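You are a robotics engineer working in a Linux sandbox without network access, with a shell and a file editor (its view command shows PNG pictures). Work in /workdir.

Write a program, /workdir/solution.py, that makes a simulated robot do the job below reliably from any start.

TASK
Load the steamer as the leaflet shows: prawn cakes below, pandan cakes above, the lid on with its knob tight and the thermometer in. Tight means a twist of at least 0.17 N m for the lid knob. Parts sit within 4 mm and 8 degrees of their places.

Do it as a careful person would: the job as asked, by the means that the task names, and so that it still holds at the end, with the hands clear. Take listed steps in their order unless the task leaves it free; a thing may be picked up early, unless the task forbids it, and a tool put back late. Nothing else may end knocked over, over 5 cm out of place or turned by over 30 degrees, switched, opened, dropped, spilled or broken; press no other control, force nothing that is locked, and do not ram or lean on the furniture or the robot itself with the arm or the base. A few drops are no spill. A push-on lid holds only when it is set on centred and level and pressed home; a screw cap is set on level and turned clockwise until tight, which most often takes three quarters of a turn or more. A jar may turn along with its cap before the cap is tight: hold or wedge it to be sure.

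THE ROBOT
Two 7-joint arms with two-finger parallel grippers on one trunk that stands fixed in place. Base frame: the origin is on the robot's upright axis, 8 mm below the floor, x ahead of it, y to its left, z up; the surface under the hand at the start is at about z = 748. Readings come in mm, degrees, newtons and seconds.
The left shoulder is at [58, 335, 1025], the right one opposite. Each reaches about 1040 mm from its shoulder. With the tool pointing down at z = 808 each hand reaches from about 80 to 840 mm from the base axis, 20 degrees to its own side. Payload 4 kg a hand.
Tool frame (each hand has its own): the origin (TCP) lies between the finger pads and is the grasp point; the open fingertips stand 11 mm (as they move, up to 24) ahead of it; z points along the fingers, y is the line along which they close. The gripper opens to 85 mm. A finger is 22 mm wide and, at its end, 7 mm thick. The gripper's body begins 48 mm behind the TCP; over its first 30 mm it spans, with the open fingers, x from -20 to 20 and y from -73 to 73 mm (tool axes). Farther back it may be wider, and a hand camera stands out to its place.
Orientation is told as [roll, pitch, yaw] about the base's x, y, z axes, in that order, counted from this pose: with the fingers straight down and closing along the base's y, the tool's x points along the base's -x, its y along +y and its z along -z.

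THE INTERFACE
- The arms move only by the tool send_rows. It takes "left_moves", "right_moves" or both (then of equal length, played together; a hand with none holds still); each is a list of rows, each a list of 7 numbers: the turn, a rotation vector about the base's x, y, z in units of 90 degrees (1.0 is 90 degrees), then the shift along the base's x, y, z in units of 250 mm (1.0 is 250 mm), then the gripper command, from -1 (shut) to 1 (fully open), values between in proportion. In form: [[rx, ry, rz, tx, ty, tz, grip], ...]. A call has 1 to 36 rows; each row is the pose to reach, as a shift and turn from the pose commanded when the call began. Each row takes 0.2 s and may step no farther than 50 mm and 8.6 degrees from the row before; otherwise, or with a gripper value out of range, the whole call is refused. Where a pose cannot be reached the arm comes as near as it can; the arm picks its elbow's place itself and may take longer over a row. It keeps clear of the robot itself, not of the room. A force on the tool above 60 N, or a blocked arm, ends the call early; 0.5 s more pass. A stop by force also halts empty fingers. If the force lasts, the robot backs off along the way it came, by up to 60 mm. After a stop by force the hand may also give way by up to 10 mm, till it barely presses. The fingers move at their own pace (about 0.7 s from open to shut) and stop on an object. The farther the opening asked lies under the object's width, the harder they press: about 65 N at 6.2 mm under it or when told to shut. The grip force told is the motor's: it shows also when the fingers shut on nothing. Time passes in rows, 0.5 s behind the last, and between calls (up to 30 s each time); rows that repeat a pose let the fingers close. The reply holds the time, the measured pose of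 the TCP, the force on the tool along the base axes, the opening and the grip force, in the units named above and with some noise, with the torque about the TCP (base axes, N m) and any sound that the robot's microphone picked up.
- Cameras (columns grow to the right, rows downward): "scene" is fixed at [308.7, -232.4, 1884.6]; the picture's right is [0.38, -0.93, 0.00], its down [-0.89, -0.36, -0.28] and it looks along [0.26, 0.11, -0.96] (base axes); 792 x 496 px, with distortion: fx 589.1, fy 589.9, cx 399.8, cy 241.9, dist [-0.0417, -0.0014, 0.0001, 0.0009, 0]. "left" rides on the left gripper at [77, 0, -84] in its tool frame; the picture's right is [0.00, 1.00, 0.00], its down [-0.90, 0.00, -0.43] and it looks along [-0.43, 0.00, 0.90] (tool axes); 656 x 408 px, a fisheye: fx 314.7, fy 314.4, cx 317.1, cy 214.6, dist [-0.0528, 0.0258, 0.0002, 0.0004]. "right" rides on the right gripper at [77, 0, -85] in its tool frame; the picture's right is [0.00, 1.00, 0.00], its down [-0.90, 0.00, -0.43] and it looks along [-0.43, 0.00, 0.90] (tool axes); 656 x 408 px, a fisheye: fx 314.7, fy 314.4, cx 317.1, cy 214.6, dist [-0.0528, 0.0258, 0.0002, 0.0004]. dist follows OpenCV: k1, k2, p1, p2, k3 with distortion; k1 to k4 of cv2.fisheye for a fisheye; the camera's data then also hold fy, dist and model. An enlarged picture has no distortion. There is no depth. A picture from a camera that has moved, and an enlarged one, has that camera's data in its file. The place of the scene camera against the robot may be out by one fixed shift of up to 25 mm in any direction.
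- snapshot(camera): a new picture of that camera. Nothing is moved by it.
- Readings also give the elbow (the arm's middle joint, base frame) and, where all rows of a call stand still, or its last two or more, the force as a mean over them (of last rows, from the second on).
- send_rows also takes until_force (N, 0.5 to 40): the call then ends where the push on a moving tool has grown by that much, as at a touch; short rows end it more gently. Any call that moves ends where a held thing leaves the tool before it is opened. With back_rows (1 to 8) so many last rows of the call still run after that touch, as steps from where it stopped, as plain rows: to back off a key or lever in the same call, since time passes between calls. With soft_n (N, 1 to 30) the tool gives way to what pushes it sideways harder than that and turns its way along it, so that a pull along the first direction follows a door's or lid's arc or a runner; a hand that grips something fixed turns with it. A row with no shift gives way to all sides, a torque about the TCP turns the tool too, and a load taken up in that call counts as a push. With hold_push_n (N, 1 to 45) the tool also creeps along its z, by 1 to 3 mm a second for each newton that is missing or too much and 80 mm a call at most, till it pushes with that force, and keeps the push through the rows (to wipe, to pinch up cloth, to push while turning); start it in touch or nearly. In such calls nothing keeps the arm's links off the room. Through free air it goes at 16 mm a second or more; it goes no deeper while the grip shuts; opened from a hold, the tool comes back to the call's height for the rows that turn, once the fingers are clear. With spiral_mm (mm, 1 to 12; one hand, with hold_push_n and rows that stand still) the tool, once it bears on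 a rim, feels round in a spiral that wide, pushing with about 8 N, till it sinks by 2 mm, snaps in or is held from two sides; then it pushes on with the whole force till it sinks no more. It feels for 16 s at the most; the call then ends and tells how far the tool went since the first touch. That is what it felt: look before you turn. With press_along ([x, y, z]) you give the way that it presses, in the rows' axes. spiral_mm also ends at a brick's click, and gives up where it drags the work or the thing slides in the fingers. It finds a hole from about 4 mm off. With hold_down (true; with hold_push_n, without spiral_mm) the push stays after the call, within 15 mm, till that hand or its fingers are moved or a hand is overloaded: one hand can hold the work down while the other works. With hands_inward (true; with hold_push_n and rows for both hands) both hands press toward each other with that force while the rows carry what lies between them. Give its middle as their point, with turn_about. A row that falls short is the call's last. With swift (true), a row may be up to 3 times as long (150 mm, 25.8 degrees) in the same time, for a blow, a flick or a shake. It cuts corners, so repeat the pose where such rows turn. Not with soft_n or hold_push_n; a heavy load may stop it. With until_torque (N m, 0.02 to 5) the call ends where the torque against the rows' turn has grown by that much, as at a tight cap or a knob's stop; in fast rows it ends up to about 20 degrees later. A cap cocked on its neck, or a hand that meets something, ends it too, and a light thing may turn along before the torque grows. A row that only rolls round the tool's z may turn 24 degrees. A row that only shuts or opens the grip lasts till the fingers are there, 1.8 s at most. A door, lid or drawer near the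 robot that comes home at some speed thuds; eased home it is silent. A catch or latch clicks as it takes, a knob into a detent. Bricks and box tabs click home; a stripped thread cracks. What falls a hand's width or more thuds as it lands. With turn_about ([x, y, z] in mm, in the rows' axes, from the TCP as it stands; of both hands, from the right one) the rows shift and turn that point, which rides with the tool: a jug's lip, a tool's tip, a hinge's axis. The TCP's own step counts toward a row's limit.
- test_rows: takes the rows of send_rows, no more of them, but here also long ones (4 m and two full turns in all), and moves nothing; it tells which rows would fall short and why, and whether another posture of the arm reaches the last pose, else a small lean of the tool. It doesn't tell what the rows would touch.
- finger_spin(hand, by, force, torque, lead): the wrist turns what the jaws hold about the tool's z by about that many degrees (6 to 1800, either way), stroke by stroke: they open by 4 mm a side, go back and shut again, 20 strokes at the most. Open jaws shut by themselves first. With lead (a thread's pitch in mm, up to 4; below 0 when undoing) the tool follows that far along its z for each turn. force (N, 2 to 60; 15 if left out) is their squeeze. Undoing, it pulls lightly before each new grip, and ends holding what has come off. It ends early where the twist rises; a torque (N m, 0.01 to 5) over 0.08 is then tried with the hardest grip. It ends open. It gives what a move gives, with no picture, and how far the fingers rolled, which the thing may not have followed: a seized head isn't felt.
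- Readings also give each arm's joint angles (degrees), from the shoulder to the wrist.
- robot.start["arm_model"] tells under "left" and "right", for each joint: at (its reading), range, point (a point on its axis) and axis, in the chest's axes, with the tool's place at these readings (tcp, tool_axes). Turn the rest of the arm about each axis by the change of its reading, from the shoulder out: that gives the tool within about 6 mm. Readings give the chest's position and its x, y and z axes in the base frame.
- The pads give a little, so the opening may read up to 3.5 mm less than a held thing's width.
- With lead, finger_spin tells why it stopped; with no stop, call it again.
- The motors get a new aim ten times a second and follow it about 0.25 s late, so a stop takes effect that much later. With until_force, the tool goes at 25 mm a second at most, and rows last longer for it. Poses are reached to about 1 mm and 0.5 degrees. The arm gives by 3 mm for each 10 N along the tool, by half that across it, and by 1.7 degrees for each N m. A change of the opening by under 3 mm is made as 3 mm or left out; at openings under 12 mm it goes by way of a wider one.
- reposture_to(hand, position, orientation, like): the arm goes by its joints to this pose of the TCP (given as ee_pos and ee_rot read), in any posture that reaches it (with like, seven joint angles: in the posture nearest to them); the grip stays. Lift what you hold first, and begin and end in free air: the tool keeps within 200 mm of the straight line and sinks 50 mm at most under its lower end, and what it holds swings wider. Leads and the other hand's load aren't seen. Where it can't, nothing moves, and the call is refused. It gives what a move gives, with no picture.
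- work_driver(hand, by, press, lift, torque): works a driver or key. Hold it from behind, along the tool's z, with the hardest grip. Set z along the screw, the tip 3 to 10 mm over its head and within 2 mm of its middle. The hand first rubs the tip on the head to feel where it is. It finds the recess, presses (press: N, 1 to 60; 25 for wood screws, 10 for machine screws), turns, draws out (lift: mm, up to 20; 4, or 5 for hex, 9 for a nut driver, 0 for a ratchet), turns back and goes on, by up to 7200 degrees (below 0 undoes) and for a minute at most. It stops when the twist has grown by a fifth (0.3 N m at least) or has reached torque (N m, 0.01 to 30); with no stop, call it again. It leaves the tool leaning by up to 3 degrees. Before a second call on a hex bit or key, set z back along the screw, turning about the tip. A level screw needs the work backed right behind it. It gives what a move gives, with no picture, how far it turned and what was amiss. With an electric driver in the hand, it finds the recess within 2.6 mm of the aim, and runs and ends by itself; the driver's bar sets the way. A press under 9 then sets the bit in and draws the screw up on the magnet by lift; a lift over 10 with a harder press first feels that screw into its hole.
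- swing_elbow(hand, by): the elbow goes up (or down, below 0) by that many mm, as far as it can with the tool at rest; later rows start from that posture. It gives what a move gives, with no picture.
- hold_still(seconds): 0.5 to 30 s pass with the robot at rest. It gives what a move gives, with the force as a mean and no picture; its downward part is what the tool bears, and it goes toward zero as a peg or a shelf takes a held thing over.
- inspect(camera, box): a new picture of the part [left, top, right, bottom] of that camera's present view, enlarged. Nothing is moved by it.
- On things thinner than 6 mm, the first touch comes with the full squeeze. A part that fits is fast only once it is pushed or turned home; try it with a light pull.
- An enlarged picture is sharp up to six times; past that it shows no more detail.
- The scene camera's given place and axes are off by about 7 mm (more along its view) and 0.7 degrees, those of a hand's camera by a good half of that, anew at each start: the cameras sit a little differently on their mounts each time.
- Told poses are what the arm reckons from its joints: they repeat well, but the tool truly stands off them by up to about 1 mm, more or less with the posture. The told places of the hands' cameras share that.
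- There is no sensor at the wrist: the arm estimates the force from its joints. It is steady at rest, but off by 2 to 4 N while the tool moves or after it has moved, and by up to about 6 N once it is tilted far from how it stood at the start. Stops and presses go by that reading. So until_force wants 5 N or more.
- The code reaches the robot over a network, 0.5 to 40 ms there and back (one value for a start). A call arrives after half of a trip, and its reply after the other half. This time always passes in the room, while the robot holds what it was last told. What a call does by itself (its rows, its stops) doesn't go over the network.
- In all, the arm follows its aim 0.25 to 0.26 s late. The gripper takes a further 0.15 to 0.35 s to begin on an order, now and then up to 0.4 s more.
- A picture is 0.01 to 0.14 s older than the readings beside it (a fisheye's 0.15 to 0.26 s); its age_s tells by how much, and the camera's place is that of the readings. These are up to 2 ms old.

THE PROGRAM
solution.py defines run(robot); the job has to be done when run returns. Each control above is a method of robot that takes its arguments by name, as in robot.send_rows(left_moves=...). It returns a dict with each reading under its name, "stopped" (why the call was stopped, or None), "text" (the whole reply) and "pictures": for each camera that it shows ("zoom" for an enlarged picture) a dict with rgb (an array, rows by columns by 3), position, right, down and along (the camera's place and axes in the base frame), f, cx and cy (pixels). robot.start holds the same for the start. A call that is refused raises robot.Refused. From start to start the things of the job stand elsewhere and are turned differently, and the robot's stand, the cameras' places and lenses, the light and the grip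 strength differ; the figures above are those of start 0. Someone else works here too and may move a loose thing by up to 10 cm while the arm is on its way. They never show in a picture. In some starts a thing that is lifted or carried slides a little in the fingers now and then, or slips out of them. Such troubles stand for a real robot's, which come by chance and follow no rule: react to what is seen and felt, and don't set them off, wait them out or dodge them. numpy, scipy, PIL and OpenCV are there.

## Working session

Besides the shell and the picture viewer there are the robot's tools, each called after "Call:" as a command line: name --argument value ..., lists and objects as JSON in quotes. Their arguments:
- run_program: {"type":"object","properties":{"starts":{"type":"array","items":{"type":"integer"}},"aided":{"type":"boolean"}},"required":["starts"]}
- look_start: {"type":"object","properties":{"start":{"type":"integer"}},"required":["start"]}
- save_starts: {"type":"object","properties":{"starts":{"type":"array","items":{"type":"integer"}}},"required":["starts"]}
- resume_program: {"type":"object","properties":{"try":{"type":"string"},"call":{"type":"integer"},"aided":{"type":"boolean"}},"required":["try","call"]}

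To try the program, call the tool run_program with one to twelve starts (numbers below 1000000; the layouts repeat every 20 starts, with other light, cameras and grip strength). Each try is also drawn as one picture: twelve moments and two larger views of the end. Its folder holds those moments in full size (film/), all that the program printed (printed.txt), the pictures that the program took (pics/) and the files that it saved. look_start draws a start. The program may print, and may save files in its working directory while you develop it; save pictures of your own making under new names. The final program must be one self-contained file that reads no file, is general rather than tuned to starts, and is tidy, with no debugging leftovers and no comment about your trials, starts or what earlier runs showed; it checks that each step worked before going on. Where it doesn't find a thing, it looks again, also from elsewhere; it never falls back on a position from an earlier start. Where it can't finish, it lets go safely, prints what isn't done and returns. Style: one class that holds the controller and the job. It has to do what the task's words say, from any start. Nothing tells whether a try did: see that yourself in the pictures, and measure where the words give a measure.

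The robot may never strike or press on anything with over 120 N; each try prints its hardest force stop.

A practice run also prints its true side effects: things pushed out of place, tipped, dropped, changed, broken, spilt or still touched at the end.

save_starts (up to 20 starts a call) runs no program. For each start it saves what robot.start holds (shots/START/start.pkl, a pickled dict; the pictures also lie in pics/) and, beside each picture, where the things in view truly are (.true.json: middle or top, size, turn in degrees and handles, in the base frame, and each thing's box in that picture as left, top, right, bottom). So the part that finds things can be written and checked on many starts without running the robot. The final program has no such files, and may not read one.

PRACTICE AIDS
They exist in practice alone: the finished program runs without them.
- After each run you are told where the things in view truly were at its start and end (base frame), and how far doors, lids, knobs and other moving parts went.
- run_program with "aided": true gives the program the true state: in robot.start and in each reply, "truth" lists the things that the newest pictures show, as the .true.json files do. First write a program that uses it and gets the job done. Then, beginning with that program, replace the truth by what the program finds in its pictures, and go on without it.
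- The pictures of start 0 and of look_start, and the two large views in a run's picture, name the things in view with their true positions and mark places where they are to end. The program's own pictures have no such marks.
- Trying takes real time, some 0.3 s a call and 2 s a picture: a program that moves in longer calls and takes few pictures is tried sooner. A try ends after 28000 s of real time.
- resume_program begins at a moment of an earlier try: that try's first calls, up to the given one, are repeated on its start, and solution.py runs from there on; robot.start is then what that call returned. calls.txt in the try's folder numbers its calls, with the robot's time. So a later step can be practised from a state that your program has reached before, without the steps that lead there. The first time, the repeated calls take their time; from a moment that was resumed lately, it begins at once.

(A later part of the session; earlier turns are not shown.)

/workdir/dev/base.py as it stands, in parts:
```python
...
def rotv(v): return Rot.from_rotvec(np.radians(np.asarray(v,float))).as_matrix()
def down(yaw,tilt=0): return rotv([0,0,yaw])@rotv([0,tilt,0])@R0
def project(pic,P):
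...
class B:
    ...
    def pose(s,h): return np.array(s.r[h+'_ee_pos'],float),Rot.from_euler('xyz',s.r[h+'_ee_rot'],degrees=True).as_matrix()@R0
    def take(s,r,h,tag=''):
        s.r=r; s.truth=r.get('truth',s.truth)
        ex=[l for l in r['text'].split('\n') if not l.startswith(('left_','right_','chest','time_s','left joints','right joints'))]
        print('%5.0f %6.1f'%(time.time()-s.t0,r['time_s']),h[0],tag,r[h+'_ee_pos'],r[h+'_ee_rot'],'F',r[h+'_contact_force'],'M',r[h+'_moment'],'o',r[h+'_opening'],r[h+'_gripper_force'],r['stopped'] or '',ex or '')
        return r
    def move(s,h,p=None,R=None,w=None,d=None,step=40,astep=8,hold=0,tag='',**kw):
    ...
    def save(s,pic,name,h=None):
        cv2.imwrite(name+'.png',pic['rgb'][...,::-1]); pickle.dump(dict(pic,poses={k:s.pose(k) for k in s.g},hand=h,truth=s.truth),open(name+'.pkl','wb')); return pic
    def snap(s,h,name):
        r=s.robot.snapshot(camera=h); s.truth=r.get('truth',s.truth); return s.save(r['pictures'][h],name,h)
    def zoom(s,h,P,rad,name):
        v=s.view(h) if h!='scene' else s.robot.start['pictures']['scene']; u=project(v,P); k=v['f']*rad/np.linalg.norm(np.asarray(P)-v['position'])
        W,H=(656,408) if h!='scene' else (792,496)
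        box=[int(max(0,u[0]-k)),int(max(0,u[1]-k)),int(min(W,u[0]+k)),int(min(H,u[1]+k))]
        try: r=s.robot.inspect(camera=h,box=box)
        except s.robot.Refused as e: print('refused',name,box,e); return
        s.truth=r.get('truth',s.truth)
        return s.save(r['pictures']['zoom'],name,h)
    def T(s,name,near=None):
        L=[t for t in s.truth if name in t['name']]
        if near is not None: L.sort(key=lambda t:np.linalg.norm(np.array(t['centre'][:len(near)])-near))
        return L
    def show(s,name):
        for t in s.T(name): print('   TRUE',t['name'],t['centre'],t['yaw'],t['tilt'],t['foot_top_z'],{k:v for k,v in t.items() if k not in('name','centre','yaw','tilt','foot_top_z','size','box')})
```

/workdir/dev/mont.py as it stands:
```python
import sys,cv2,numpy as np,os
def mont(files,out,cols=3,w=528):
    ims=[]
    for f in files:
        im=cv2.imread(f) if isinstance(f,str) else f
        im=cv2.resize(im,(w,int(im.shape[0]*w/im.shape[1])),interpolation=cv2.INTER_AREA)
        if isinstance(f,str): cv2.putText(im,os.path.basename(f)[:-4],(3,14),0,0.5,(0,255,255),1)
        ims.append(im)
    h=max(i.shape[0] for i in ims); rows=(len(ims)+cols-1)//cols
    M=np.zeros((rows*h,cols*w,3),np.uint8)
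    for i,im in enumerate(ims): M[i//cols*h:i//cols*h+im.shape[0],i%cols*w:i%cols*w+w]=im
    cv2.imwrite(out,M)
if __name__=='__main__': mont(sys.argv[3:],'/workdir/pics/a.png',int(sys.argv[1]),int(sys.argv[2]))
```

View /workdir/pics/a.png

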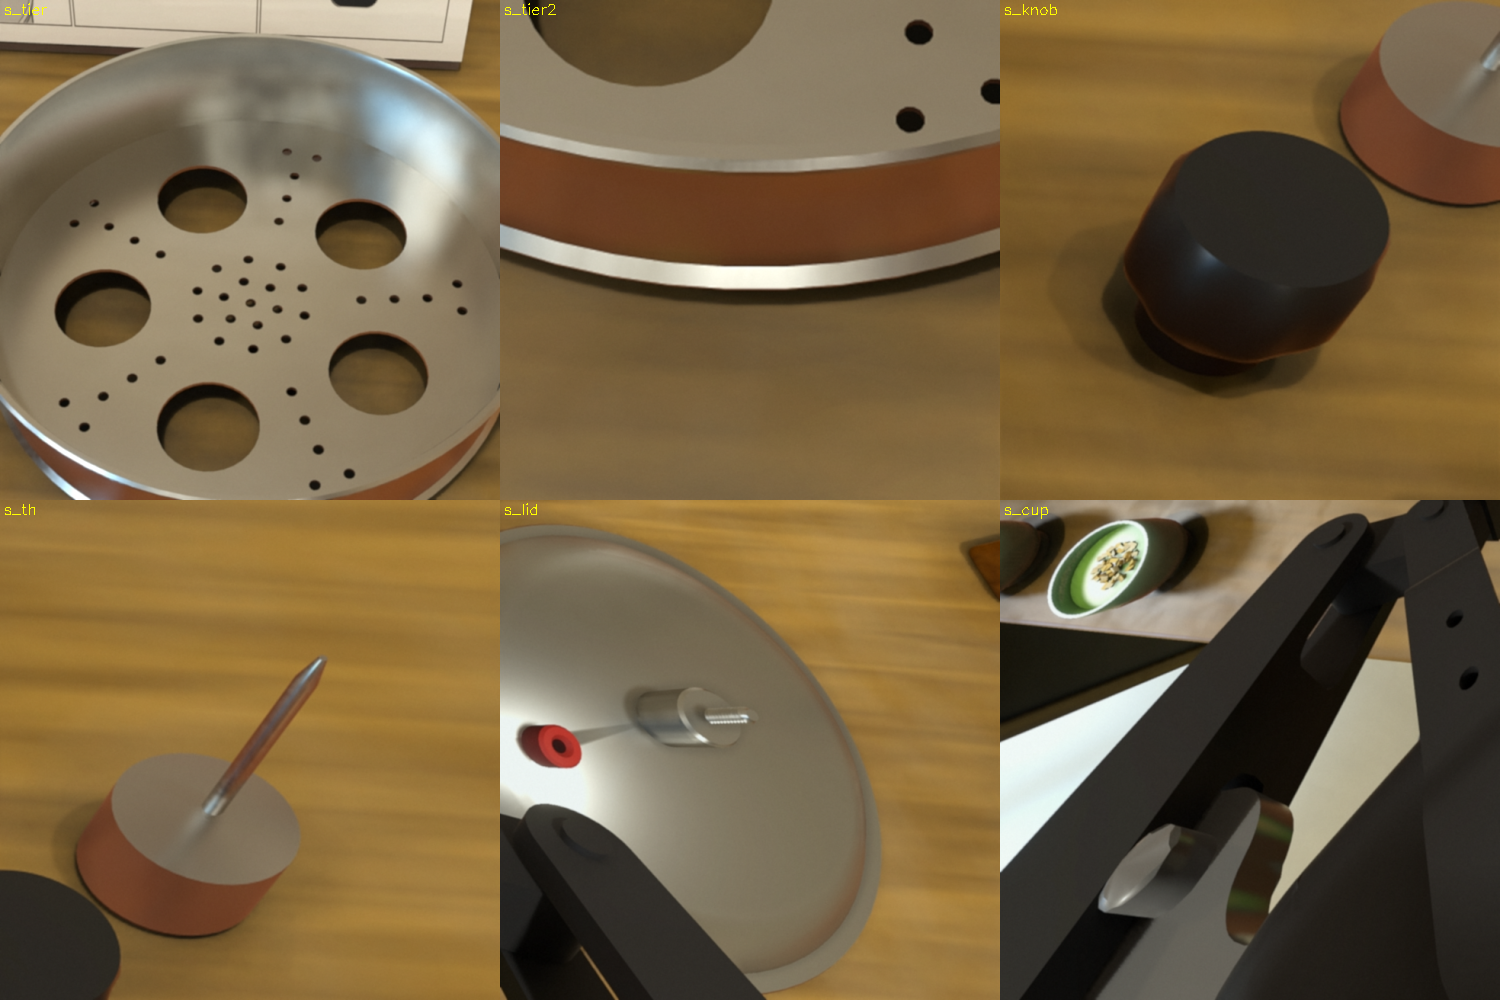

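```bash
cd /workdir; cat > dev/e2.py <<'EOF'
def run(robot):
    b=B(robot)
    t=b.T('tier',[700,200])[0]; c=np.array(t['centre']); z0=t['foot_top_z'][0]; c[2]=z0+8
    pot=np.array(b.T('pot')[0]['centre'])
    def lookat(h,P,yaw,tilt,dist):
        R=down(yaw,tilt); cam=b.cam[h]; d=R@np.array([-0.25,0,0.968])
        b.move(h,P-d*dist-R@cam['position'],R,hold=2)
    for h,sg,cc in(('left',1,c),('right',-1,np.array([696,-263,z0+8.]))):
        for i,(yaw,tilt,dist) in enumerate([(20,0,260),(90,30,260),(180,0,330),(180,30,260),(270,30,260),(270,-10,260)]):
            lookat(h,cc,sg*yaw,tilt,dist)
            b.zoom(h,cc,85,'cal_%s%d'%(h,i)); b.snap(h,'calf_%s%d'%(h,i))
        b.move(h,[550,sg*350,1000],down(180))
    h='right'
    for n,P,rad in(('lid',[522,-504,770],105),('knob',[748,-431,765],30),('th',[791,-480,770],35),('cup',[453,-232,765],32),('pot',[639,-21,820],125)):
        for yaw,tilt in((-180,15),(-110,55)):
            lookat(h,np.array(P,float),yaw,tilt,330 if rad>100 else 220); b.zoom(h,P,rad,'%s%d'%(n,tilt))
            if n=='lid': b.zoom(h,[518,-480,785],45,'boss%d'%tilt)
        b.move(h,b.pose(h)[0]+[0,0,60],down(-180))
    b.move(h,[560,-300,930],down(-90))
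    b.move(h,[560,-190,825],down(-100,75))
    h='left'
    g=np.array([c[0],c[1]+91,z0+46+24-22])
    b.move(h,g+[0,0,60],down(180),w=25)
    b.move(h,g,until_force=8)
    b.move(h,w=0); b.show('tier')
    b.take(robot.hold_still(seconds=1),h)
    b.move(h,d=[0,0,100],step=20,hold=3); b.show('tier')
    b.snap('left','held_tier')
    b.move(h,[pot[0],pot[1]+91,g[2]+100],step=20,hold=2)
    b.zoom('right',[639,-21,850],110,'side_tier'); b.zoom('right',[560,-60,850],35,'side_tier2'); b.snap('left','held_tier2'); b.show('tier')
    b.move(h,d=[0,0,-40],step=2,until_force=8); b.show('tier')
    b.move(h,w=20,hold=2); b.show('tier')
    b.move(h,d=[0,0,60]); b.zoom('right',[560,-60,830],35,'side_tier3'); b.show('tier'); b.show('pot')
EOF
cat dev/base.py dev/e2.py > solution.py
```

```text
(no output)
```

Call:
run_program --starts '[0]' --aided true

```text
start 0: the program ran to its end; ended at 110 s after 81 calls; force stops 0; side effects: none; picture: runs/005_start0/film.png
truly, at the start (base frame, mm): steamer pot middle [639.0, -21.0, 786.0], turned -94.0 degrees; steamer tier middle [719.0, 184.0, 771.0], turned -94.0 degrees; prawn rice cake middle [496.0, 289.0, 761.0], turned -134.0 degrees; prawn rice cake middle [708.0, 337.0, 761.0], turned -176.0 degrees; prawn rice cake middle [522.0, 420.0, 761.0], turned -156.0 degrees; prawn rice cake middle [577.0, 265.0, 761.0], turned -107.0 degrees; prawn rice cake middle [611.0, 401.0, 761.0], turned 155.0 degrees; steamer tier middle [696.0, -263.0, 771.0], turned -105.0 degrees; pandan rice cake middle [461.0, 48.0, 761.0], turned 47.0 degrees; pandan rice cake middle [538.0, 166.0, 761.0], turned -63.0 degrees; pandan rice cake middle [459.0, 141.0, 761.0], turned 2.0 degrees; pandan rice cake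 middle [453.0, -232.0, 761.0], turned -107.0 degrees; pandan rice cake middle [536.0, -274.0, 761.0], turned 101.0 degrees; steamer lid middle [522.0, -504.0, 774.0], turned 101.0 degrees; thermometer middle [791.0, -480.0, 769.0], turned -79.0 degrees; lid knob middle [748.0, -431.0, 760.0], turned 15.0 degrees
truly, at the end (base frame, mm): steamer pot middle [637.0, -22.0, 786.0], turned -94.0 degrees; steamer tier middle [636.0, -24.0, 839.0], turned -97.0 degrees; prawn rice cake middle [496.0, 289.0, 761.0], turned -134.0 degrees; prawn rice cake middle [708.0, 337.0, 761.0], turned -176.0 degrees; prawn rice cake middle [522.0, 420.0, 761.0], turned -156.0 degrees; prawn rice cake middle [577.0, 265.0, 761.0], turned -107.0 degrees; prawn rice cake middle [611.0, 401.0, 761.0], turned 155.0 degrees; steamer tier middle [696.0, -263.0, 771.0], turned -105.0 degrees; pandan rice cake middle [461.0, 48.0, 761.0], turned 47.0 degrees; pandan rice cake middle [538.0, 166.0, 761.0], turned -63.0 degrees; pandan rice cake middle [459.0, 141.0, 761.0], turned 2.0 degrees; pandan rice cake middle [453.0, -232.0, 761.0], turned -107.0 degrees; pandan rice cake middle [536.0, -274.0, 761.0], turned 101.0 degrees; steamer lid middle [522.0, -504.0, 774.0], turned 101.0 degrees; thermometer middle [791.0, -480.0, 769.0], turned -79.0 degrees; lid knob middle [748.0, -431.0, 760.0], turned 15.0 degrees
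 [-0.1, 0.32, 0.1] o 85.1 0.1  
   78   87.2 r  [559.5, -299.5, 929.3] [0.1, 0.2, -89.6] F [0.1, -0.1, 1.7] M [-0.01, 0.06, 0.01] o 85.1 0.0  
   80   89.7 r  [560.4, -191.0, 825.7] [-0.5, 75.1, -100.5] F [-0.3, 0.3, 0.3] M [-0.07, -0.07, -0.19] o 85.1 0.0  
   81   91.5 l  [719.8, 274.8, 856.0] [-0.2, 0.0, 180.0] F [0.4, 0.0, -0.8] M [-0.05, -0.07, -0.1] o 24.9 0.0  
   82   94.4 l  [718.4, 274.9, 795.6] [-0.2, 0.1, -180.0] F [-0.3, 1.5, -1.0] M [-0.16, -0.1, -0.05] o 24.9 0.2  
   84   95.7 l  [718.0, 275.1, 796.0] [0.0, 0.1, -179.9] F [-0.5, 1.4, 0.6] M [-0.52, -0.02, -0.13] o 4.4 61.4  
   TRUE steamer tier [715.0, 182.0, 771.0] -96.0 0 [748.0, 794.0] {}
   TRUE steamer tier [696.0, -263.0, 771.0] -105.0 0 [748.0, 794.0] {}
   86   97.2 l  [718.1, 275.0, 795.9] [0.1, 0.3, 179.9] F [-1.3, -0.9, -1.3] M [0.16, -0.56, -0.01] o 4.4 62.1  
   88   99.3 l  [718.4, 275.4, 896.0] [-0.2, 0.0, -180.0] F [-0.2, -0.3, -5.1] M [0.35, -0.1, -0.1] o 4.4 62.4  
   TRUE steamer tier [715.0, 182.0, 870.0] -97.0 1 [845.0, 894.0] {}
   TRUE steamer tier [696.0, -263.0, 771.0] -105.0 0 [748.0, 794.0] {}
   92  102.6 l  [638.4, 69.7, 896.0] [0.1, 0.0, 180.0] F [0.3, 0.2, -5.2] M [0.44, -0.07, -0.17] o 4.4 62.0  
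   TRUE steamer tier [635.0, -23.0, 870.0] -97.0 1 [846.0, 894.0] {}
   TRUE steamer tier [696.0, -263.0, 771.0] -105.0 0 [748.0, 794.0] {}
  100  107.2 l  [639.4, 69.5, 864.0] [0.4, 0.2, 180.0] F [0.6, 1.2, -2.3] M [-0.05, -0.24, 0.06] o 4.4 62.1 stopped in row 20 (left hand): the force on the tool changed by as much as was asked; the commanded pose now lies on the row's line, as far along as the tool got ["stopped in row 20 (left hand): the force on the tool changed by as much as was asked; the commanded pose now lies on the row's line, as far along as the tool got"]
   TRUE steamer tier [636.0, -24.0, 839.0] -97.0 0 [816.0, 862.0] {}
   TRUE steamer tier [696.0, -263.0, 771.0] -105.0 0 [748.0, 794.0] {}
  101  108.8 l  [639.3, 69.5, 863.9] [-0.1, 0.0, 180.0] F [0.5, 0.1, -0.8] M [-0.01, 0.05, 0.01] o 20.0 0.0  
   TRUE steamer tier [636.0, -24.0, 839.0] -97.0 0 [816.0, 862.0] {}
   TRUE steamer tier [696.0, -263.0, 771.0] -105.0 0 [748.0, 794.0] {}
  102  109.7 l  [638.1, 70.1, 923.6] [-0.1, 0.0, 180.0] F [0.2, 1.0, -1.8] M [-0.05, -0.03, -0.15] o 20.0 0.0  
   TRUE steamer tier [636.0, -24.0, 839.0] -97.0 0 [816.0, 862.0] {}
   TRUE steamer tier [696.0, -263.0, 771.0] -105.0 0 [748.0, 794.0] {}
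   TRUE steamer pot [637.0, -22.0, 786.0] -94.0 0 [748.0, 824.0] {}
```

```bash
cd /workdir/runs/005*; grep -n "reach\|stop\|refus" printed.txt | cut -c1-300; python3 ../../dev/mont.py 4 400 lid55.png boss55.png knob55.png th55.png cup55.png pot55.png side_tier*.png held*.png cal_left0.png
```

```text
5:   15   15.4 l  [705.7, 103.0, 895.2] [0.1, 30.0, -101.3] F [0.6, -0.8, -2.5] M [0.07, 0.11, 0.01] o 85.1 0.3  ['left hand out of reach, approached as far as the arm can: row 11 (row 11: joint 4 at its end (1 is at the shoulder); short by 7.0 mm and 4.0 degrees)']
22:   61   61.6 r  [748.0, -575.1, 835.0] [-4.5, 49.5, -123.6] F [0.7, 0.5, 0.5] M [-0.26, 0.08, 0.03] o 85.1 0.1  ['right hand out of reach, approached as far as the arm can: row 9 (row 9: joint 4 at its end (1 is at the shoulder); short by 7.0 mm and 4.0 degrees)']
23:   63   64.8 r  [747.0, -574.4, 890.6] [-2.2, 4.1, -175.5] F [0.0, 0.6, 1.1] M [-0.17, 0.19, -0.01] o 85.1 0.1  ['right hand out of reach, approached as far as the arm can: row 10 (row 10: joint 4 at its end (1 is at the shoulder); short by 6.0 mm and 7.0 degrees)']
44:  100  107.2 l  [639.4, 69.5, 864.0] [0.4, 0.2, 180.0] F [0.6, 1.2, -2.3] M [-0.05, -0.24, 0.06] o 4.4 62.1 stopped in row 20 (left hand): the force on the tool changed by as much as was asked; the commanded pose now lies on the row's line, as far along as the tool got ["stopped in row 20 (left h
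```

View /workdir/pics/a.png

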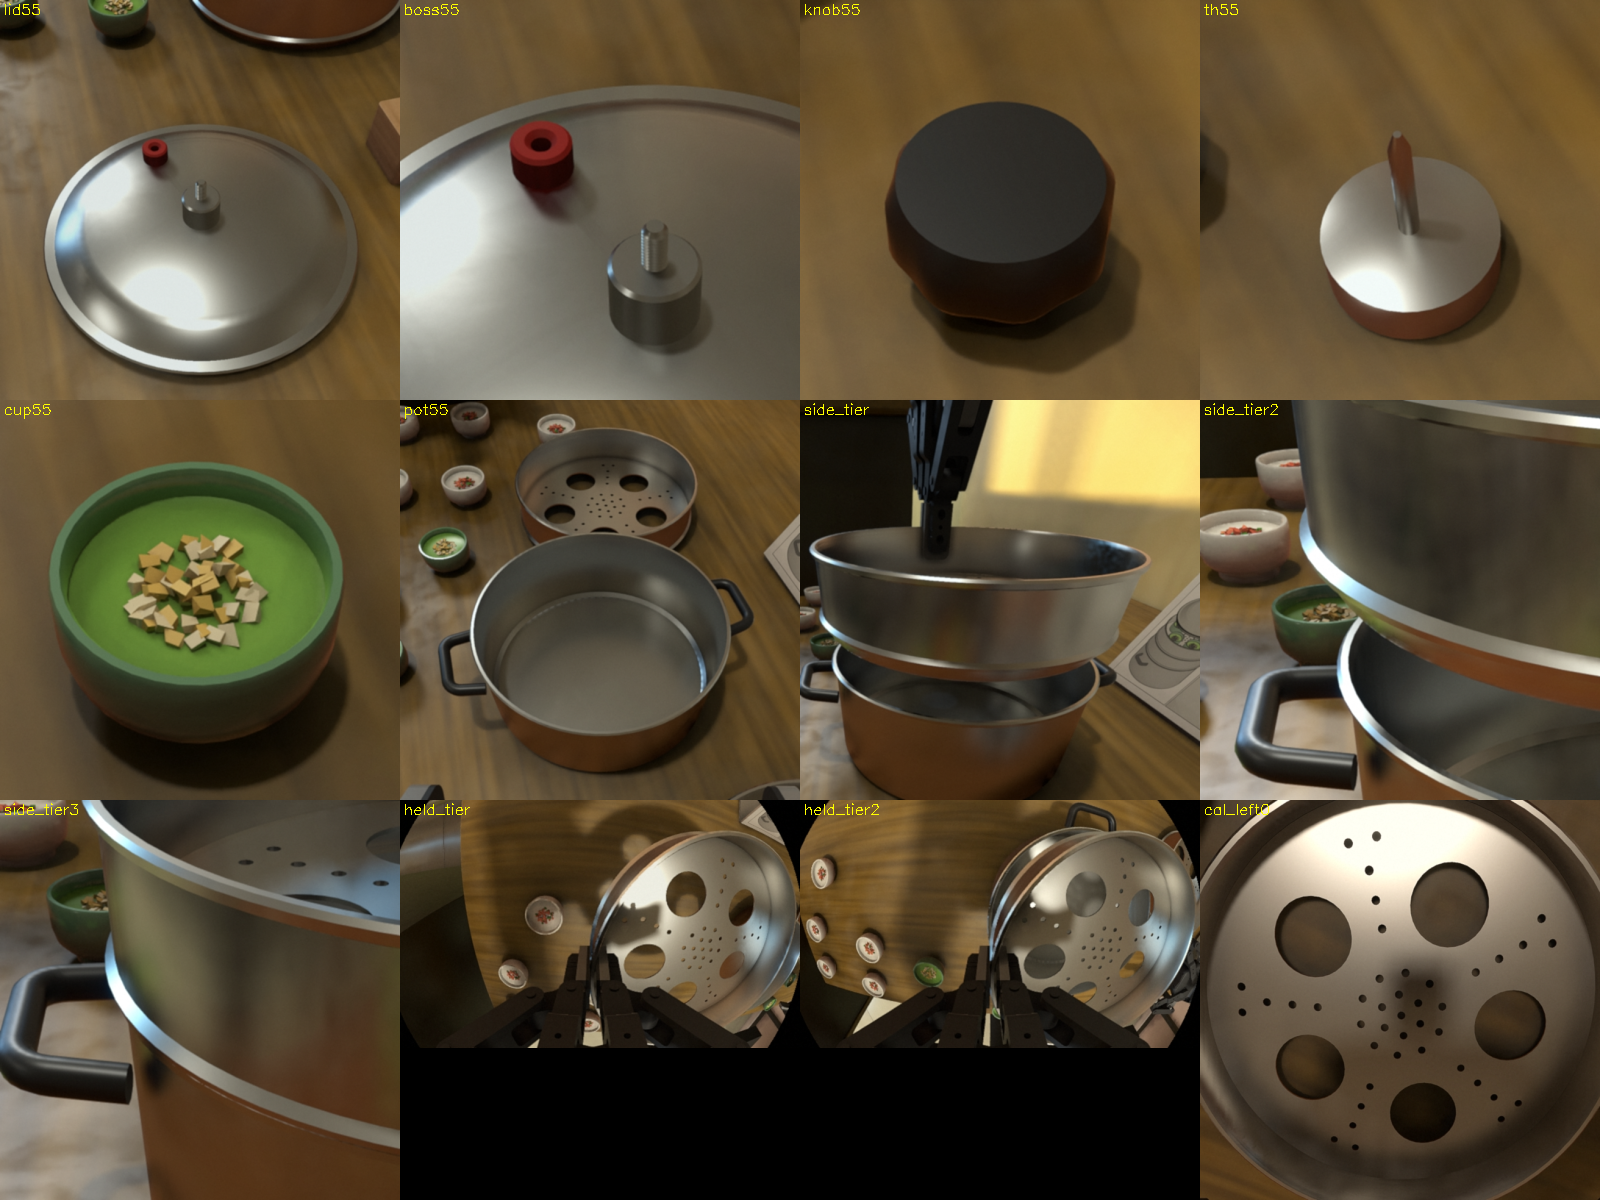

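```bash
cd /workdir; cat > dev/cal0.py <<'EOF'
import sys; sys.path.insert(0,'dev')
from base import *
from scipy.optimize import least_squares
np.set_printoptions(precision=2,suppress=True,linewidth=200)
def ray(pic,u):
    u=np.asarray(u,float); return pic['along']+((u[...,0:1]-pic['cx'])*pic['right']+(u[...,1:2]-pic['cy'])*pic['down'])/pic['f']
def onplane(pic,u,z):
    d=ray(pic,u); return pic['position']+d*(z-pic['position'][2])/d[...,2:3]
def topmap(pic,c,z,half,res):
    g=np.arange(-half,half+1e-6,res); X,Y=np.meshgrid(c[0]+g,c[1]+g)
    u=project(pic,np.stack([X,Y,np.full_like(X,z)],-1)).astype(np.float32)
    return cv2.remap(pic['rgb'],u[...,0],u[...,1],cv2.INTER_CUBIC),g
def dots(pic,c,z):
    m,g=topmap(pic,c,z,95,0.25); L=np.log(m.astype(np.float32).mean(2)+8)
    r=cv2.GaussianBlur(L,(0,0),9)-cv2.GaussianBlur(L,(0,0),4.5)
    pk=(r==cv2.dilate(r,np.ones((21,21))))&(r>0.2); out=[]
    for y,x in zip(*np.nonzero(pk)):
        if min(x,y)<14 or max(x,y)>len(g)-15: continue
        w=np.exp(L[y-13:y+14,x-13:x+14]); b=np.median(np.r_[w[0],w[-1],w[:,0],w[:,-1]]); k=np.clip((b-w)/(b-w.min())*4-1.5,0,1)
        if np.r_[k[0],k[-1],k[:,0],k[:,-1]].max()>0: continue
        yy,xx=np.mgrid[-13:14,-13:14]
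        out.append([c[0]+g[x]+.25*(k*xx).sum()/k.sum(),c[1]+g[y]+.25*(k*yy).sum()/k.sum(),z,np.sqrt(k.sum()/np.pi)/4])
    return np.array(out)
def corrected(pic,x):
    A=np.stack([pic['right'],pic['down'],pic['along']],1); Bm=A@rotv(x[3:6])
    return dict(pic,position=pic['position']+A@x[:3],right=Bm[:,0],down=Bm[:,1],along=Bm[:,2])
if __name__=='__main__':
  for h,c in(('left',[719,184]),('right',[696,-263])):
    pics=[pickle.load(open('runs/005_start0/cal_%s%d.pkl'%(h,i),'rb')) for i in range(6)]
    D=[dots(p,c,758) for p in pics]; print([len(d) for d in D],np.median(D[0][:,3]))
    ref=max(D,key=len)[:,:3]; obs=[]
    for p,d in zip(pics,D):
        d=d[:,:3]; df=(d[:,None]-ref[None]).reshape(-1,3); df=df[np.linalg.norm(df,axis=1)<16]
        sh=df[np.argmax((np.linalg.norm(df[:,None]-df[None],axis=2)<2).sum(1))]
        dd=np.linalg.norm(d[:,None]-sh-ref[None],axis=2); ok=dd.min(1)<3.5
        obs.append((dd.argmin(1)[ok],project(p,d[ok])))
    def res(x):
        P=np.c_[x[7:].reshape(-1,2),np.full(len(ref),x[6])]
        return [(onplane(corrected(p,x),u,x[6])-P[i])[:,:2] for p,(i,u) in zip(pics,obs)]
    s=least_squares(lambda x:np.concatenate(res(x)).ravel(),np.r_[np.zeros(6),758,ref[:,:2].ravel()],loss='soft_l1',f_scale=.5)
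    print(h,s.x[:7]); 
    for r in res(s.x): print(len(r),r.mean(0),r.std(0))
    P=s.x[7:].reshape(-1,2); c0=P[np.argmin(np.linalg.norm(P-c,axis=1))]; print(c0); P=P-c0
    yaw=-94 if h=='left' else -105
    print(sorted((round(float(np.hypot(*p)),1),round(float((np.degrees(np.arctan2(p[1],p[0]))-yaw)%360),1)) for p in P))
    np.save('dev/cal0_%s.npy'%h,s.x[:6])
EOF
python3 dev/cal0.py
```

```text
[46, 53, 49, 51, 49, 45] nan/workdir/dev/cal0.py:19: RuntimeWarning: divide by zero encountered in divide
  w=np.exp(L[y-13:y+14,x-13:x+14]); b=np.median(np.r_[w[0],w[-1],w[:,0],w[:,-1]]); k=np.clip((b-w)/(b-w.min())*4-1.5,0,1)
/workdir/dev/cal0.py:19: RuntimeWarning: invalid value encountered in divide
  w=np.exp(L[y-13:y+14,x-13:x+14]); b=np.median(np.r_[w[0],w[-1],w[:,0],w[:,-1]]); k=np.clip((b-w)/(b-w.min())*4-1.5,0,1)
Traceback (most recent call last):
  File "/workdir/dev/cal0.py", line 40, in <module>
    s=least_squares(lambda x:np.concatenate(res(x)).ravel(),np.r_[np.zeros(6),758,ref[:,:2].ravel()],loss='soft_l1',f_scale=.5)
ValueError: Initial guess is outside of provided bounds
```

```bash
cd /workdir; sed -i 's/if np.r_\[k\[0\],k\[-1\],k\[:,0\],k\[:,-1\]\].max()>0: continue/if not np.r_[k[0],k[-1],k[:,0],k[:,-1]].max()<=0: continue/' dev/cal0.py; python3 dev/cal0.py 2>/dev/null
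```

```text
[40, 42, 41, 40, 41, 42] 1.8163878917694092
left [  0.92   2.65   7.47  -0.21  -0.05  -0.41 761.  ]
40 [0.08 0.15] [0.06 0.05]
42 [ 0.   -0.28] [0.06 0.05]
41 [ 0.01 -0.03] [0.15 0.19]
40 [-0.1   0.17] [0.06 0.08]
41 [-0.13 -0.1 ] [0.05 0.03]
42 [0.13 0.08] [0.07 0.1 ]
[719.29 183.7 ]
[(0.0, 94.0), (9.7, 0.5), (9.7, 120.4), (9.7, 180.4), (9.7, 240.5), (9.8, 60.5), (9.8, 300.7), (19.5, 0.5), (19.5, 36.5), (19.5, 72.5), (19.5, 108.4), (19.5, 144.4), (19.5, 180.4), (19.5, 216.5), (19.5, 252.5), (19.5, 288.6), (19.5, 324.5), (39.0, 18.5), (39.0, 90.5), (39.0, 162.4), (39.0, 234.5), (39.0, 306.5), (50.6, 18.5), (50.6, 306.5), (50.7, 90.5), (50.7, 162.4), (50.7, 234.5), (62.3, 18.5), (62.3, 90.5), (62.3, 234.5), (62.4, 162.4), (62.4, 306.5), (74.0, 13.9), (74.0, 23.0), (74.0, 85.9), (74.0, 95.0), (74.0, 157.9), (74.0, 167.0), (74.0, 229.9), (74.0, 239.0), (74.0, 301.9), (74.0, 311.1)]
[41, 42, 42, 42, 41, 39] 1.7651386260986328
right [  1.71  -1.37  -1.64  -0.61   0.    -0.64 761.37]
41 [-0.14 -0.02] [0.09 0.11]
42 [-0.1  -0.01] [0.07 0.06]
42 [ 0.09 -0.06] [0.05 0.06]
42 [ 0.07 -0.17] [0.13 0.05]
41 [0.13 0.12] [0.07 0.1 ]
39 [-0.07  0.17] [0.09 0.14]
[ 696.18 -263.06]
[(0.0, 105.0), (10.1, 0.1), (10.1, 60.2), (10.1, 120.2), (10.1, 180.1), (10.1, 240.0), (10.1, 300.0), (20.2, 0.1), (20.2, 36.2), (20.2, 72.2), (20.2, 108.2), (20.2, 144.1), (20.2, 180.1), (20.2, 216.1), (20.2, 252.1), (20.2, 288.1), (20.2, 324.1), (40.4, 18.2), (40.4, 90.1), (40.4, 162.2), (40.4, 234.1), (40.4, 306.1), (52.5, 18.2), (52.5, 90.1), (52.6, 162.1), (52.6, 234.1), (52.6, 306.1), (64.6, 18.1), (64.7, 90.1), (64.7, 162.1), (64.7, 234.1), (64.7, 306.1), (76.7, 13.6), (76.8, 22.8), (76.8, 85.6), (76.8, 94.7), (76.8, 157.6), (76.8, 166.7), (76.8, 301.5), (76.8, 310.7), (76.9, 229.6), (76.9,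 238.7)]
```

```bash
cd /workdir; cat > dev/cal1.py <<'EOF'
from cal0 import *
pat=[(0,0)]+[(10,60*i) for i in range(6)]+[(20,36*i) for i in range(10)]+[(r,18+72*i+d) for i in range(5) for r,d in((40,0),(52,0),(64,0),(76,-4.58),(76,4.58))]
pat=np.array([[r*np.cos(np.radians(a)),r*np.sin(np.radians(a)),0] for r,a in pat])
for h,c,yaw in(('left',[719,184],-94),('right',[696,-263],-105)):
    pics=[pickle.load(open('runs/005_start0/cal_%s%d.pkl'%(h,i),'rb')) for i in range(6)]
    D=[dots(p,c,758) for p in pics]
    ref=pat@rotv([0,0,yaw]).T+[*c,758]; obs=[]
    for p,d in zip(pics,D):
        d=d[:,:3]; df=(d[:,None]-ref[None]).reshape(-1,3); df=df[np.linalg.norm(df,axis=1)<16]
        sh=df[np.argmax((np.linalg.norm(df[:,None]-df[None],axis=2)<2).sum(1))]
        dd=np.linalg.norm(d[:,None]-sh-ref[None],axis=2); ok=dd.min(1)<3.5
        obs.append((dd.argmin(1)[ok],project(p,d[ok])))
    for use in([0,1,2,3,4,5],[0,2,4],[1,3,4],[1,5,3],[1,4]):
        def res(x):
            P=pat@rotv([0,0,x[9]]).T+x[6:9]
            return [(onplane(corrected(pics[k],x),obs[k][1],x[8])-P[obs[k][0]])[:,:2] for k in use]
        s=least_squares(lambda x:np.concatenate(res(x)).ravel(),np.r_[np.zeros(6),c,758,yaw],loss='soft_l1',f_scale=.5)
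        print(h,use,s.x,np.std(s.fun))
        if len(use)==6: np.save('dev/cal0_%s.npy'%h,s.x[:6]); print([ (r.mean(0),r.std(0)) for r in res(s.x)])
EOF
python3 dev/cal1.py 2>/dev/null
```

```text
left [0, 1, 2, 3, 4, 5] [  0.89   3.84   0.89  -0.24   0.    -0.58 719.3  183.62 760.93 -93.36] 0.18554034309111453
[(array([0.09, 0.22]), array([0.09, 0.06])), (array([-0.02, -0.34]), array([0.04, 0.04])), (array([-0.02, -0.02]), array([0.03, 0.05])), (array([-0.01,  0.25]), array([0.05, 0.06])), (array([-0.2 , -0.23]), array([0.03, 0.02])), (array([0.17, 0.11]), array([0.08, 0.09]))]
left [0, 2, 4] [  1.52   2.58   1.22  -0.44  -0.16  -0.51 719.2  183.78 760.55 -93.47] 0.06036881474079198
left [1, 3, 4] [ -14.81  -48.97 -657.09   -0.28    1.08   14.21  717.26  183.2  1420.8  -108.19] 0.03172653835249979
left [1, 5, 3] [  0.3    3.82   0.29  -0.3   -0.02   0.15 719.27 183.69 761.21 -94.08] 0.1591105851539702
left [1, 4] [  -53.15   254.21  3429.44    -0.31     3.19    42.94   716.78   191.96 -2677.06  -137.03] 0.014274727553984234
right [0, 1, 2, 3, 4, 5] [   1.69   -1.78    1.15   -0.59    0.01   -0.7   696.19 -263.04  761.32 -104.79] 0.14523899604810364
[(array([-0.14, -0.02]), array([0.07, 0.1 ])), (array([-0.1, -0. ]), array([0.06, 0.05])), (array([ 0.11, -0.06]), array([0.11, 0.09])), (array([ 0.06, -0.18]), array([0.13, 0.06])), (array([0.14, 0.12]), array([0.08, 0.11])), (array([-0.07,  0.18]), array([0.1 , 0.12]))]
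right [0, 2, 4] [   0.31    0.11    3.26   -0.1     0.25   -0.43  696.45 -263.33  759.69 -105.01] 0.033517231690343326
right [1, 3, 4] [  22.92   -6.74  -31.69   -0.2    -1.25  -19.2   696.32 -263.16  794.78  -86.19] 0.044897694292730626
right [1, 5, 3] [   0.54   -0.13    0.63   -0.25    0.19   -0.23  696.09 -263.21  762.   -105.23] 0.042694575246238986
right [1, 4] [   -93.81  -2260.21 -27881.51     -0.22      1.04      9.74    668.29   -348.62  28736.48   -115.2 ] 0.01923377609470868
```

```bash
cd /workdir; cat > dev/prof.py <<'EOF'
from cal0 import *
from scipy.ndimage import map_coordinates
def load(f):
    p=pickle.load(open(f,'rb')); return corrected(p,np.load('dev/cal0_%s.npy'%p['hand']))
def field(pic,s=1.2):
    L=np.log(cv2.GaussianBlur(pic['rgb'].astype(np.float32),(0,0),s)+15)
    gx=cv2.Sobel(L,-1,1,0)/8; gy=cv2.Sobel(L,-1,0,1)/8
    return (gx*gx).sum(2),(gx*gy).sum(2),(gy*gy).sum(2)
def prof(pics,c,rs,zs):
    a=np.radians(np.arange(0,360,3)); e=np.c_[np.cos(a),np.sin(a),0*a]; t=np.c_[-np.sin(a),np.cos(a),0*a]; out=0
    for p in pics:
        F=p.setdefault('F',field(p))
        P=np.array([*c,748.])+rs[None,:,None,None]*e+zs[:,None,None,None]*np.array([0,0,1.])
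        u=project(p,P); d=project(p,P+t*.1)-u; d/=np.linalg.norm(d,axis=-1,keepdims=True)
        xx,xy,yy=[map_coordinates(f,[u[...,1],u[...,0]],order=1) for f in F]
        n=xx*d[...,1]**2-2*xy*d[...,0]*d[...,1]+yy*d[...,0]**2
        out=out+(np.sqrt(np.maximum(n,0))/(np.sqrt(xx+yy)+0.05)).mean(-1)
    return out/len(pics)
if __name__=='__main__':
  R='runs/005_start0/'
  for name,fs,c,rr,zz in(('tier',['cal_right%d'%i for i in range(6)],[696.2,-263.05],(84,100),(0,52)),('pot',['pot15','pot55'],[639,-21],(84,100),(65,82)),('lid',['lid15','lid55'],[522,-504],(80,100),(0,25)),
      ('boss',['boss15','boss55'],[522,-504],(1,14),(18,58)),('knob',['knob15','knob55'],[748,-431],(8,21),(0,30)),('th',['th15','th55'],[791,-480],(10,21),(-4,20)),('cup',['cup15','cup55'],[453,-232],(14,28),(0,32))):
    pics=[load(R+f+'.pkl') for f in fs]; rs=np.arange(*rr,.2); zs=np.arange(*zz,.25)
    m=prof(pics,c,rs,zs); i,j=np.unravel_index(m.argmax(),m.shape)
    c=max(([c[0]+dx,c[1]+dy] for dx in np.arange(-1,1.1,.2) for dy in np.arange(-1,1.1,.2)),key=lambda c:prof(pics,c,rs[max(0,j-3):j+4],zs[max(0,i-4):i+5]).max())
    m=prof(pics,c,rs,zs).astype(np.float32); pk=(m==cv2.dilate(m,np.ones((7,5))))
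    L=sorted([(m[i,j],rs[j],zs[i]) for i,j in zip(*np.nonzero(pk))],reverse=True)[:8]
    print(name,np.round(c,1),' '.join('(%.2f r%.1f z%.1f)'%l for l in L))
EOF
python3 dev/prof.py
```

```text
tier [ 696.4 -263. ] (0.45 r92.0 z13.0) (0.32 r87.4 z20.2) (0.32 r93.4 z3.5) (0.30 r93.0 z46.2) (0.28 r92.6 z49.5) (0.28 r88.4 z13.0) (0.28 r95.4 z45.8) (0.26 r96.0 z41.8)
pot [639.6 -20. ] (0.82 r93.0 z75.0) (0.81 r93.6 z73.8) (0.80 r96.0 z74.5) (0.52 r88.2 z81.5) (0.51 r92.6 z65.2) (0.29 r99.2 z81.8) (0.21 r84.4 z65.0)
lid [ 522.  -503.4] (0.79 r95.6 z9.0) (0.74 r89.2 z10.0) (0.67 r98.0 z0.0) (0.66 r97.2 z2.5) (0.60 r91.8 z0.0) (0.56 r92.6 z19.0) (0.56 r87.2 z17.2) (0.51 r91.4 z23.5)
boss [ 522.2 -503.8] (0.71 r11.0 z38.8) (0.68 r2.0 z51.8) (0.68 r10.0 z39.8) (0.65 r2.8 z50.8) (0.65 r2.2 z39.2) (0.65 r10.2 z37.5) (0.65 r10.6 z23.0) (0.64 r3.0 z40.2)
knob [ 748.4 -431.6] (0.81 r16.0 z24.0) (0.61 r17.0 z11.0) (0.55 r17.2 z7.5) (0.55 r17.4 z6.2) (0.54 r16.8 z13.5) (0.52 r16.6 z16.0) (0.52 r17.8 z0.8) (0.52 r16.2 z21.5)
th [ 791.6 -480.6] (0.69 r17.0 z13.8) (0.57 r17.6 z4.0) (0.51 r17.2 z9.2) (0.51 r17.4 z6.0) (0.48 r18.0 z-1.5) (0.47 r18.2 z-4.0) (0.46 r16.4 z19.5) (0.27 r20.0 z9.2)
cup [ 453.4 -231.8] (0.56 r23.4 z27.2) (0.50 r21.6 z20.8) (0.50 r21.8 z27.2) (0.49 r20.8 z22.0) (0.49 r21.2 z26.2) (0.48 r21.4 z24.5) (0.48 r21.0 z28.0) (0.47 r22.6 z10.8)
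```

```bash
cd /workdir; cat > dev/ov.py <<'EOF'
from prof import *
from mont import mont
R='runs/005_start0/'
def draw(f,circles,R=R):
    p=load(R+f+'.pkl'); im=cv2.resize(p['rgb'][...,::-1],None,fx=2,fy=2)
    a=np.radians(np.arange(0,360,6)); e=np.c_[np.cos(a),np.sin(a),0*a]
    for c,r,z in circles:
        for u in project(p,np.array([*c,748.+z])+r*e[::1 if r>9 else 4]): cv2.circle(im,(int(round((u[0]*2+.5)*16)),int(round((u[1]*2+.5)*16))),30,(255,0,255),-1,16,4)
    return im
def tri(obs):
    A=0;b=0
    for f,u in obs:
        p=load(R+f+'.pkl'); d=ray(p,u); d/=np.linalg.norm(d); M=np.eye(3)-np.outer(d,d); A=A+M; b=b+M@p['position']
    return np.linalg.solve(A,b)
pics=[load(R+f+'.pkl') for f in('boss15','boss55')]
best=[]
for x in np.arange(510,514,.5):
    for y in np.arange(-451,-442,.5):
        rs=np.arange(6,9,.25); zs=np.arange(24,36,.5); m=prof(pics,[x,y],rs,zs); i,j=np.unravel_index(m.argmax(),m.shape); best.append((m.max(),x,y,rs[j],zs[i]))
best.sort(reverse=True); print(np.array(best[:5])); g=best[0][1:3]; print(np.hypot(g[0]-522.2,g[1]+503.8))
t=np.array([696.2,-263.05]); hs=[t+52*np.array([np.cos(a),np.sin(a)]) for a in np.radians(-104.8+54+72*np.arange(5))]
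pics=[load(R+'cal_right%d.pkl'%i) for i in range(6)]
print(max((prof(pics,t+(hs[0]-t)*d/52,np.array([r]),np.array([13.]))[0,0],d,r) for d in np.arange(50,56,.25) for r in np.arange(15,19,.25)))
l=[522.2,-503.8]
ims=[draw('cal_right0',[(t,92,46),(t,95,46),(t,92,13)]+[(h,17,13) for h in hs]),draw('pot55',[([639.2,-20.6],r,z) for r,z in((92,76),(96.4,74),(94,0))]),
draw('lid55',[(l,96,9),(l,89.5,10),(l,75,19)]),draw('boss55',[(l,11,23),(l,10,40),(l,3,40),(l,2,52),(g,*best[0][3:5]),(g,8,21)]),
draw('knob55',[([748.4,-431.6],r,z) for r,z in((16,24),(17.5,9),(11,0))]),draw('th55',[([791.5,-480.5],r,z) for r,z in((17,0),(17,14),(2,14),(2,38),(.7,42))]),
draw('cup55',[([453.4,-231.8],r,z) for r,z in((24,26),(22,26),(21.5,21),(23,10))]),draw('s_knob',[([748.4,-431.6],r,z) for r,z in((16,24),(17.5,9),(11,0))],'runs/004_start0/')]
p=load('runs/004_start0/g_b0.pkl'); im=cv2.resize((255*(p['rgb'][...,::-1]/255)**.5).astype(np.uint8),None,fx=2,fy=2); P,Rr=p['poses']['left']
for x in range(-80,110,10):
    for z in range(-120,31,10):
        u=project(p,P+Rr@[x,0,z])*2; cv2.circle(im,(int(u[0]),int(u[1])),5 if x%50==0 and z%50==0 else 2,(255,0,255),-1)
ims.append(im)
mont(ims,'pics/a.png',3,600)
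EOF
python3 dev/ov.py
```

```text
[[   0.79  511.   -448.5     8.     31.  ]
 [   0.79  511.   -449.      8.     31.5 ]
 [   0.74  510.5  -449.      8.     31.5 ]
 [   0.71  511.   -449.5     8.25   32.  ]
 [   0.71  510.5  -448.5     8.     31.  ]]
56.4227790878826
(np.float64(0.8736232500579114), np.float64(53.0), np.float64(17.0))
```

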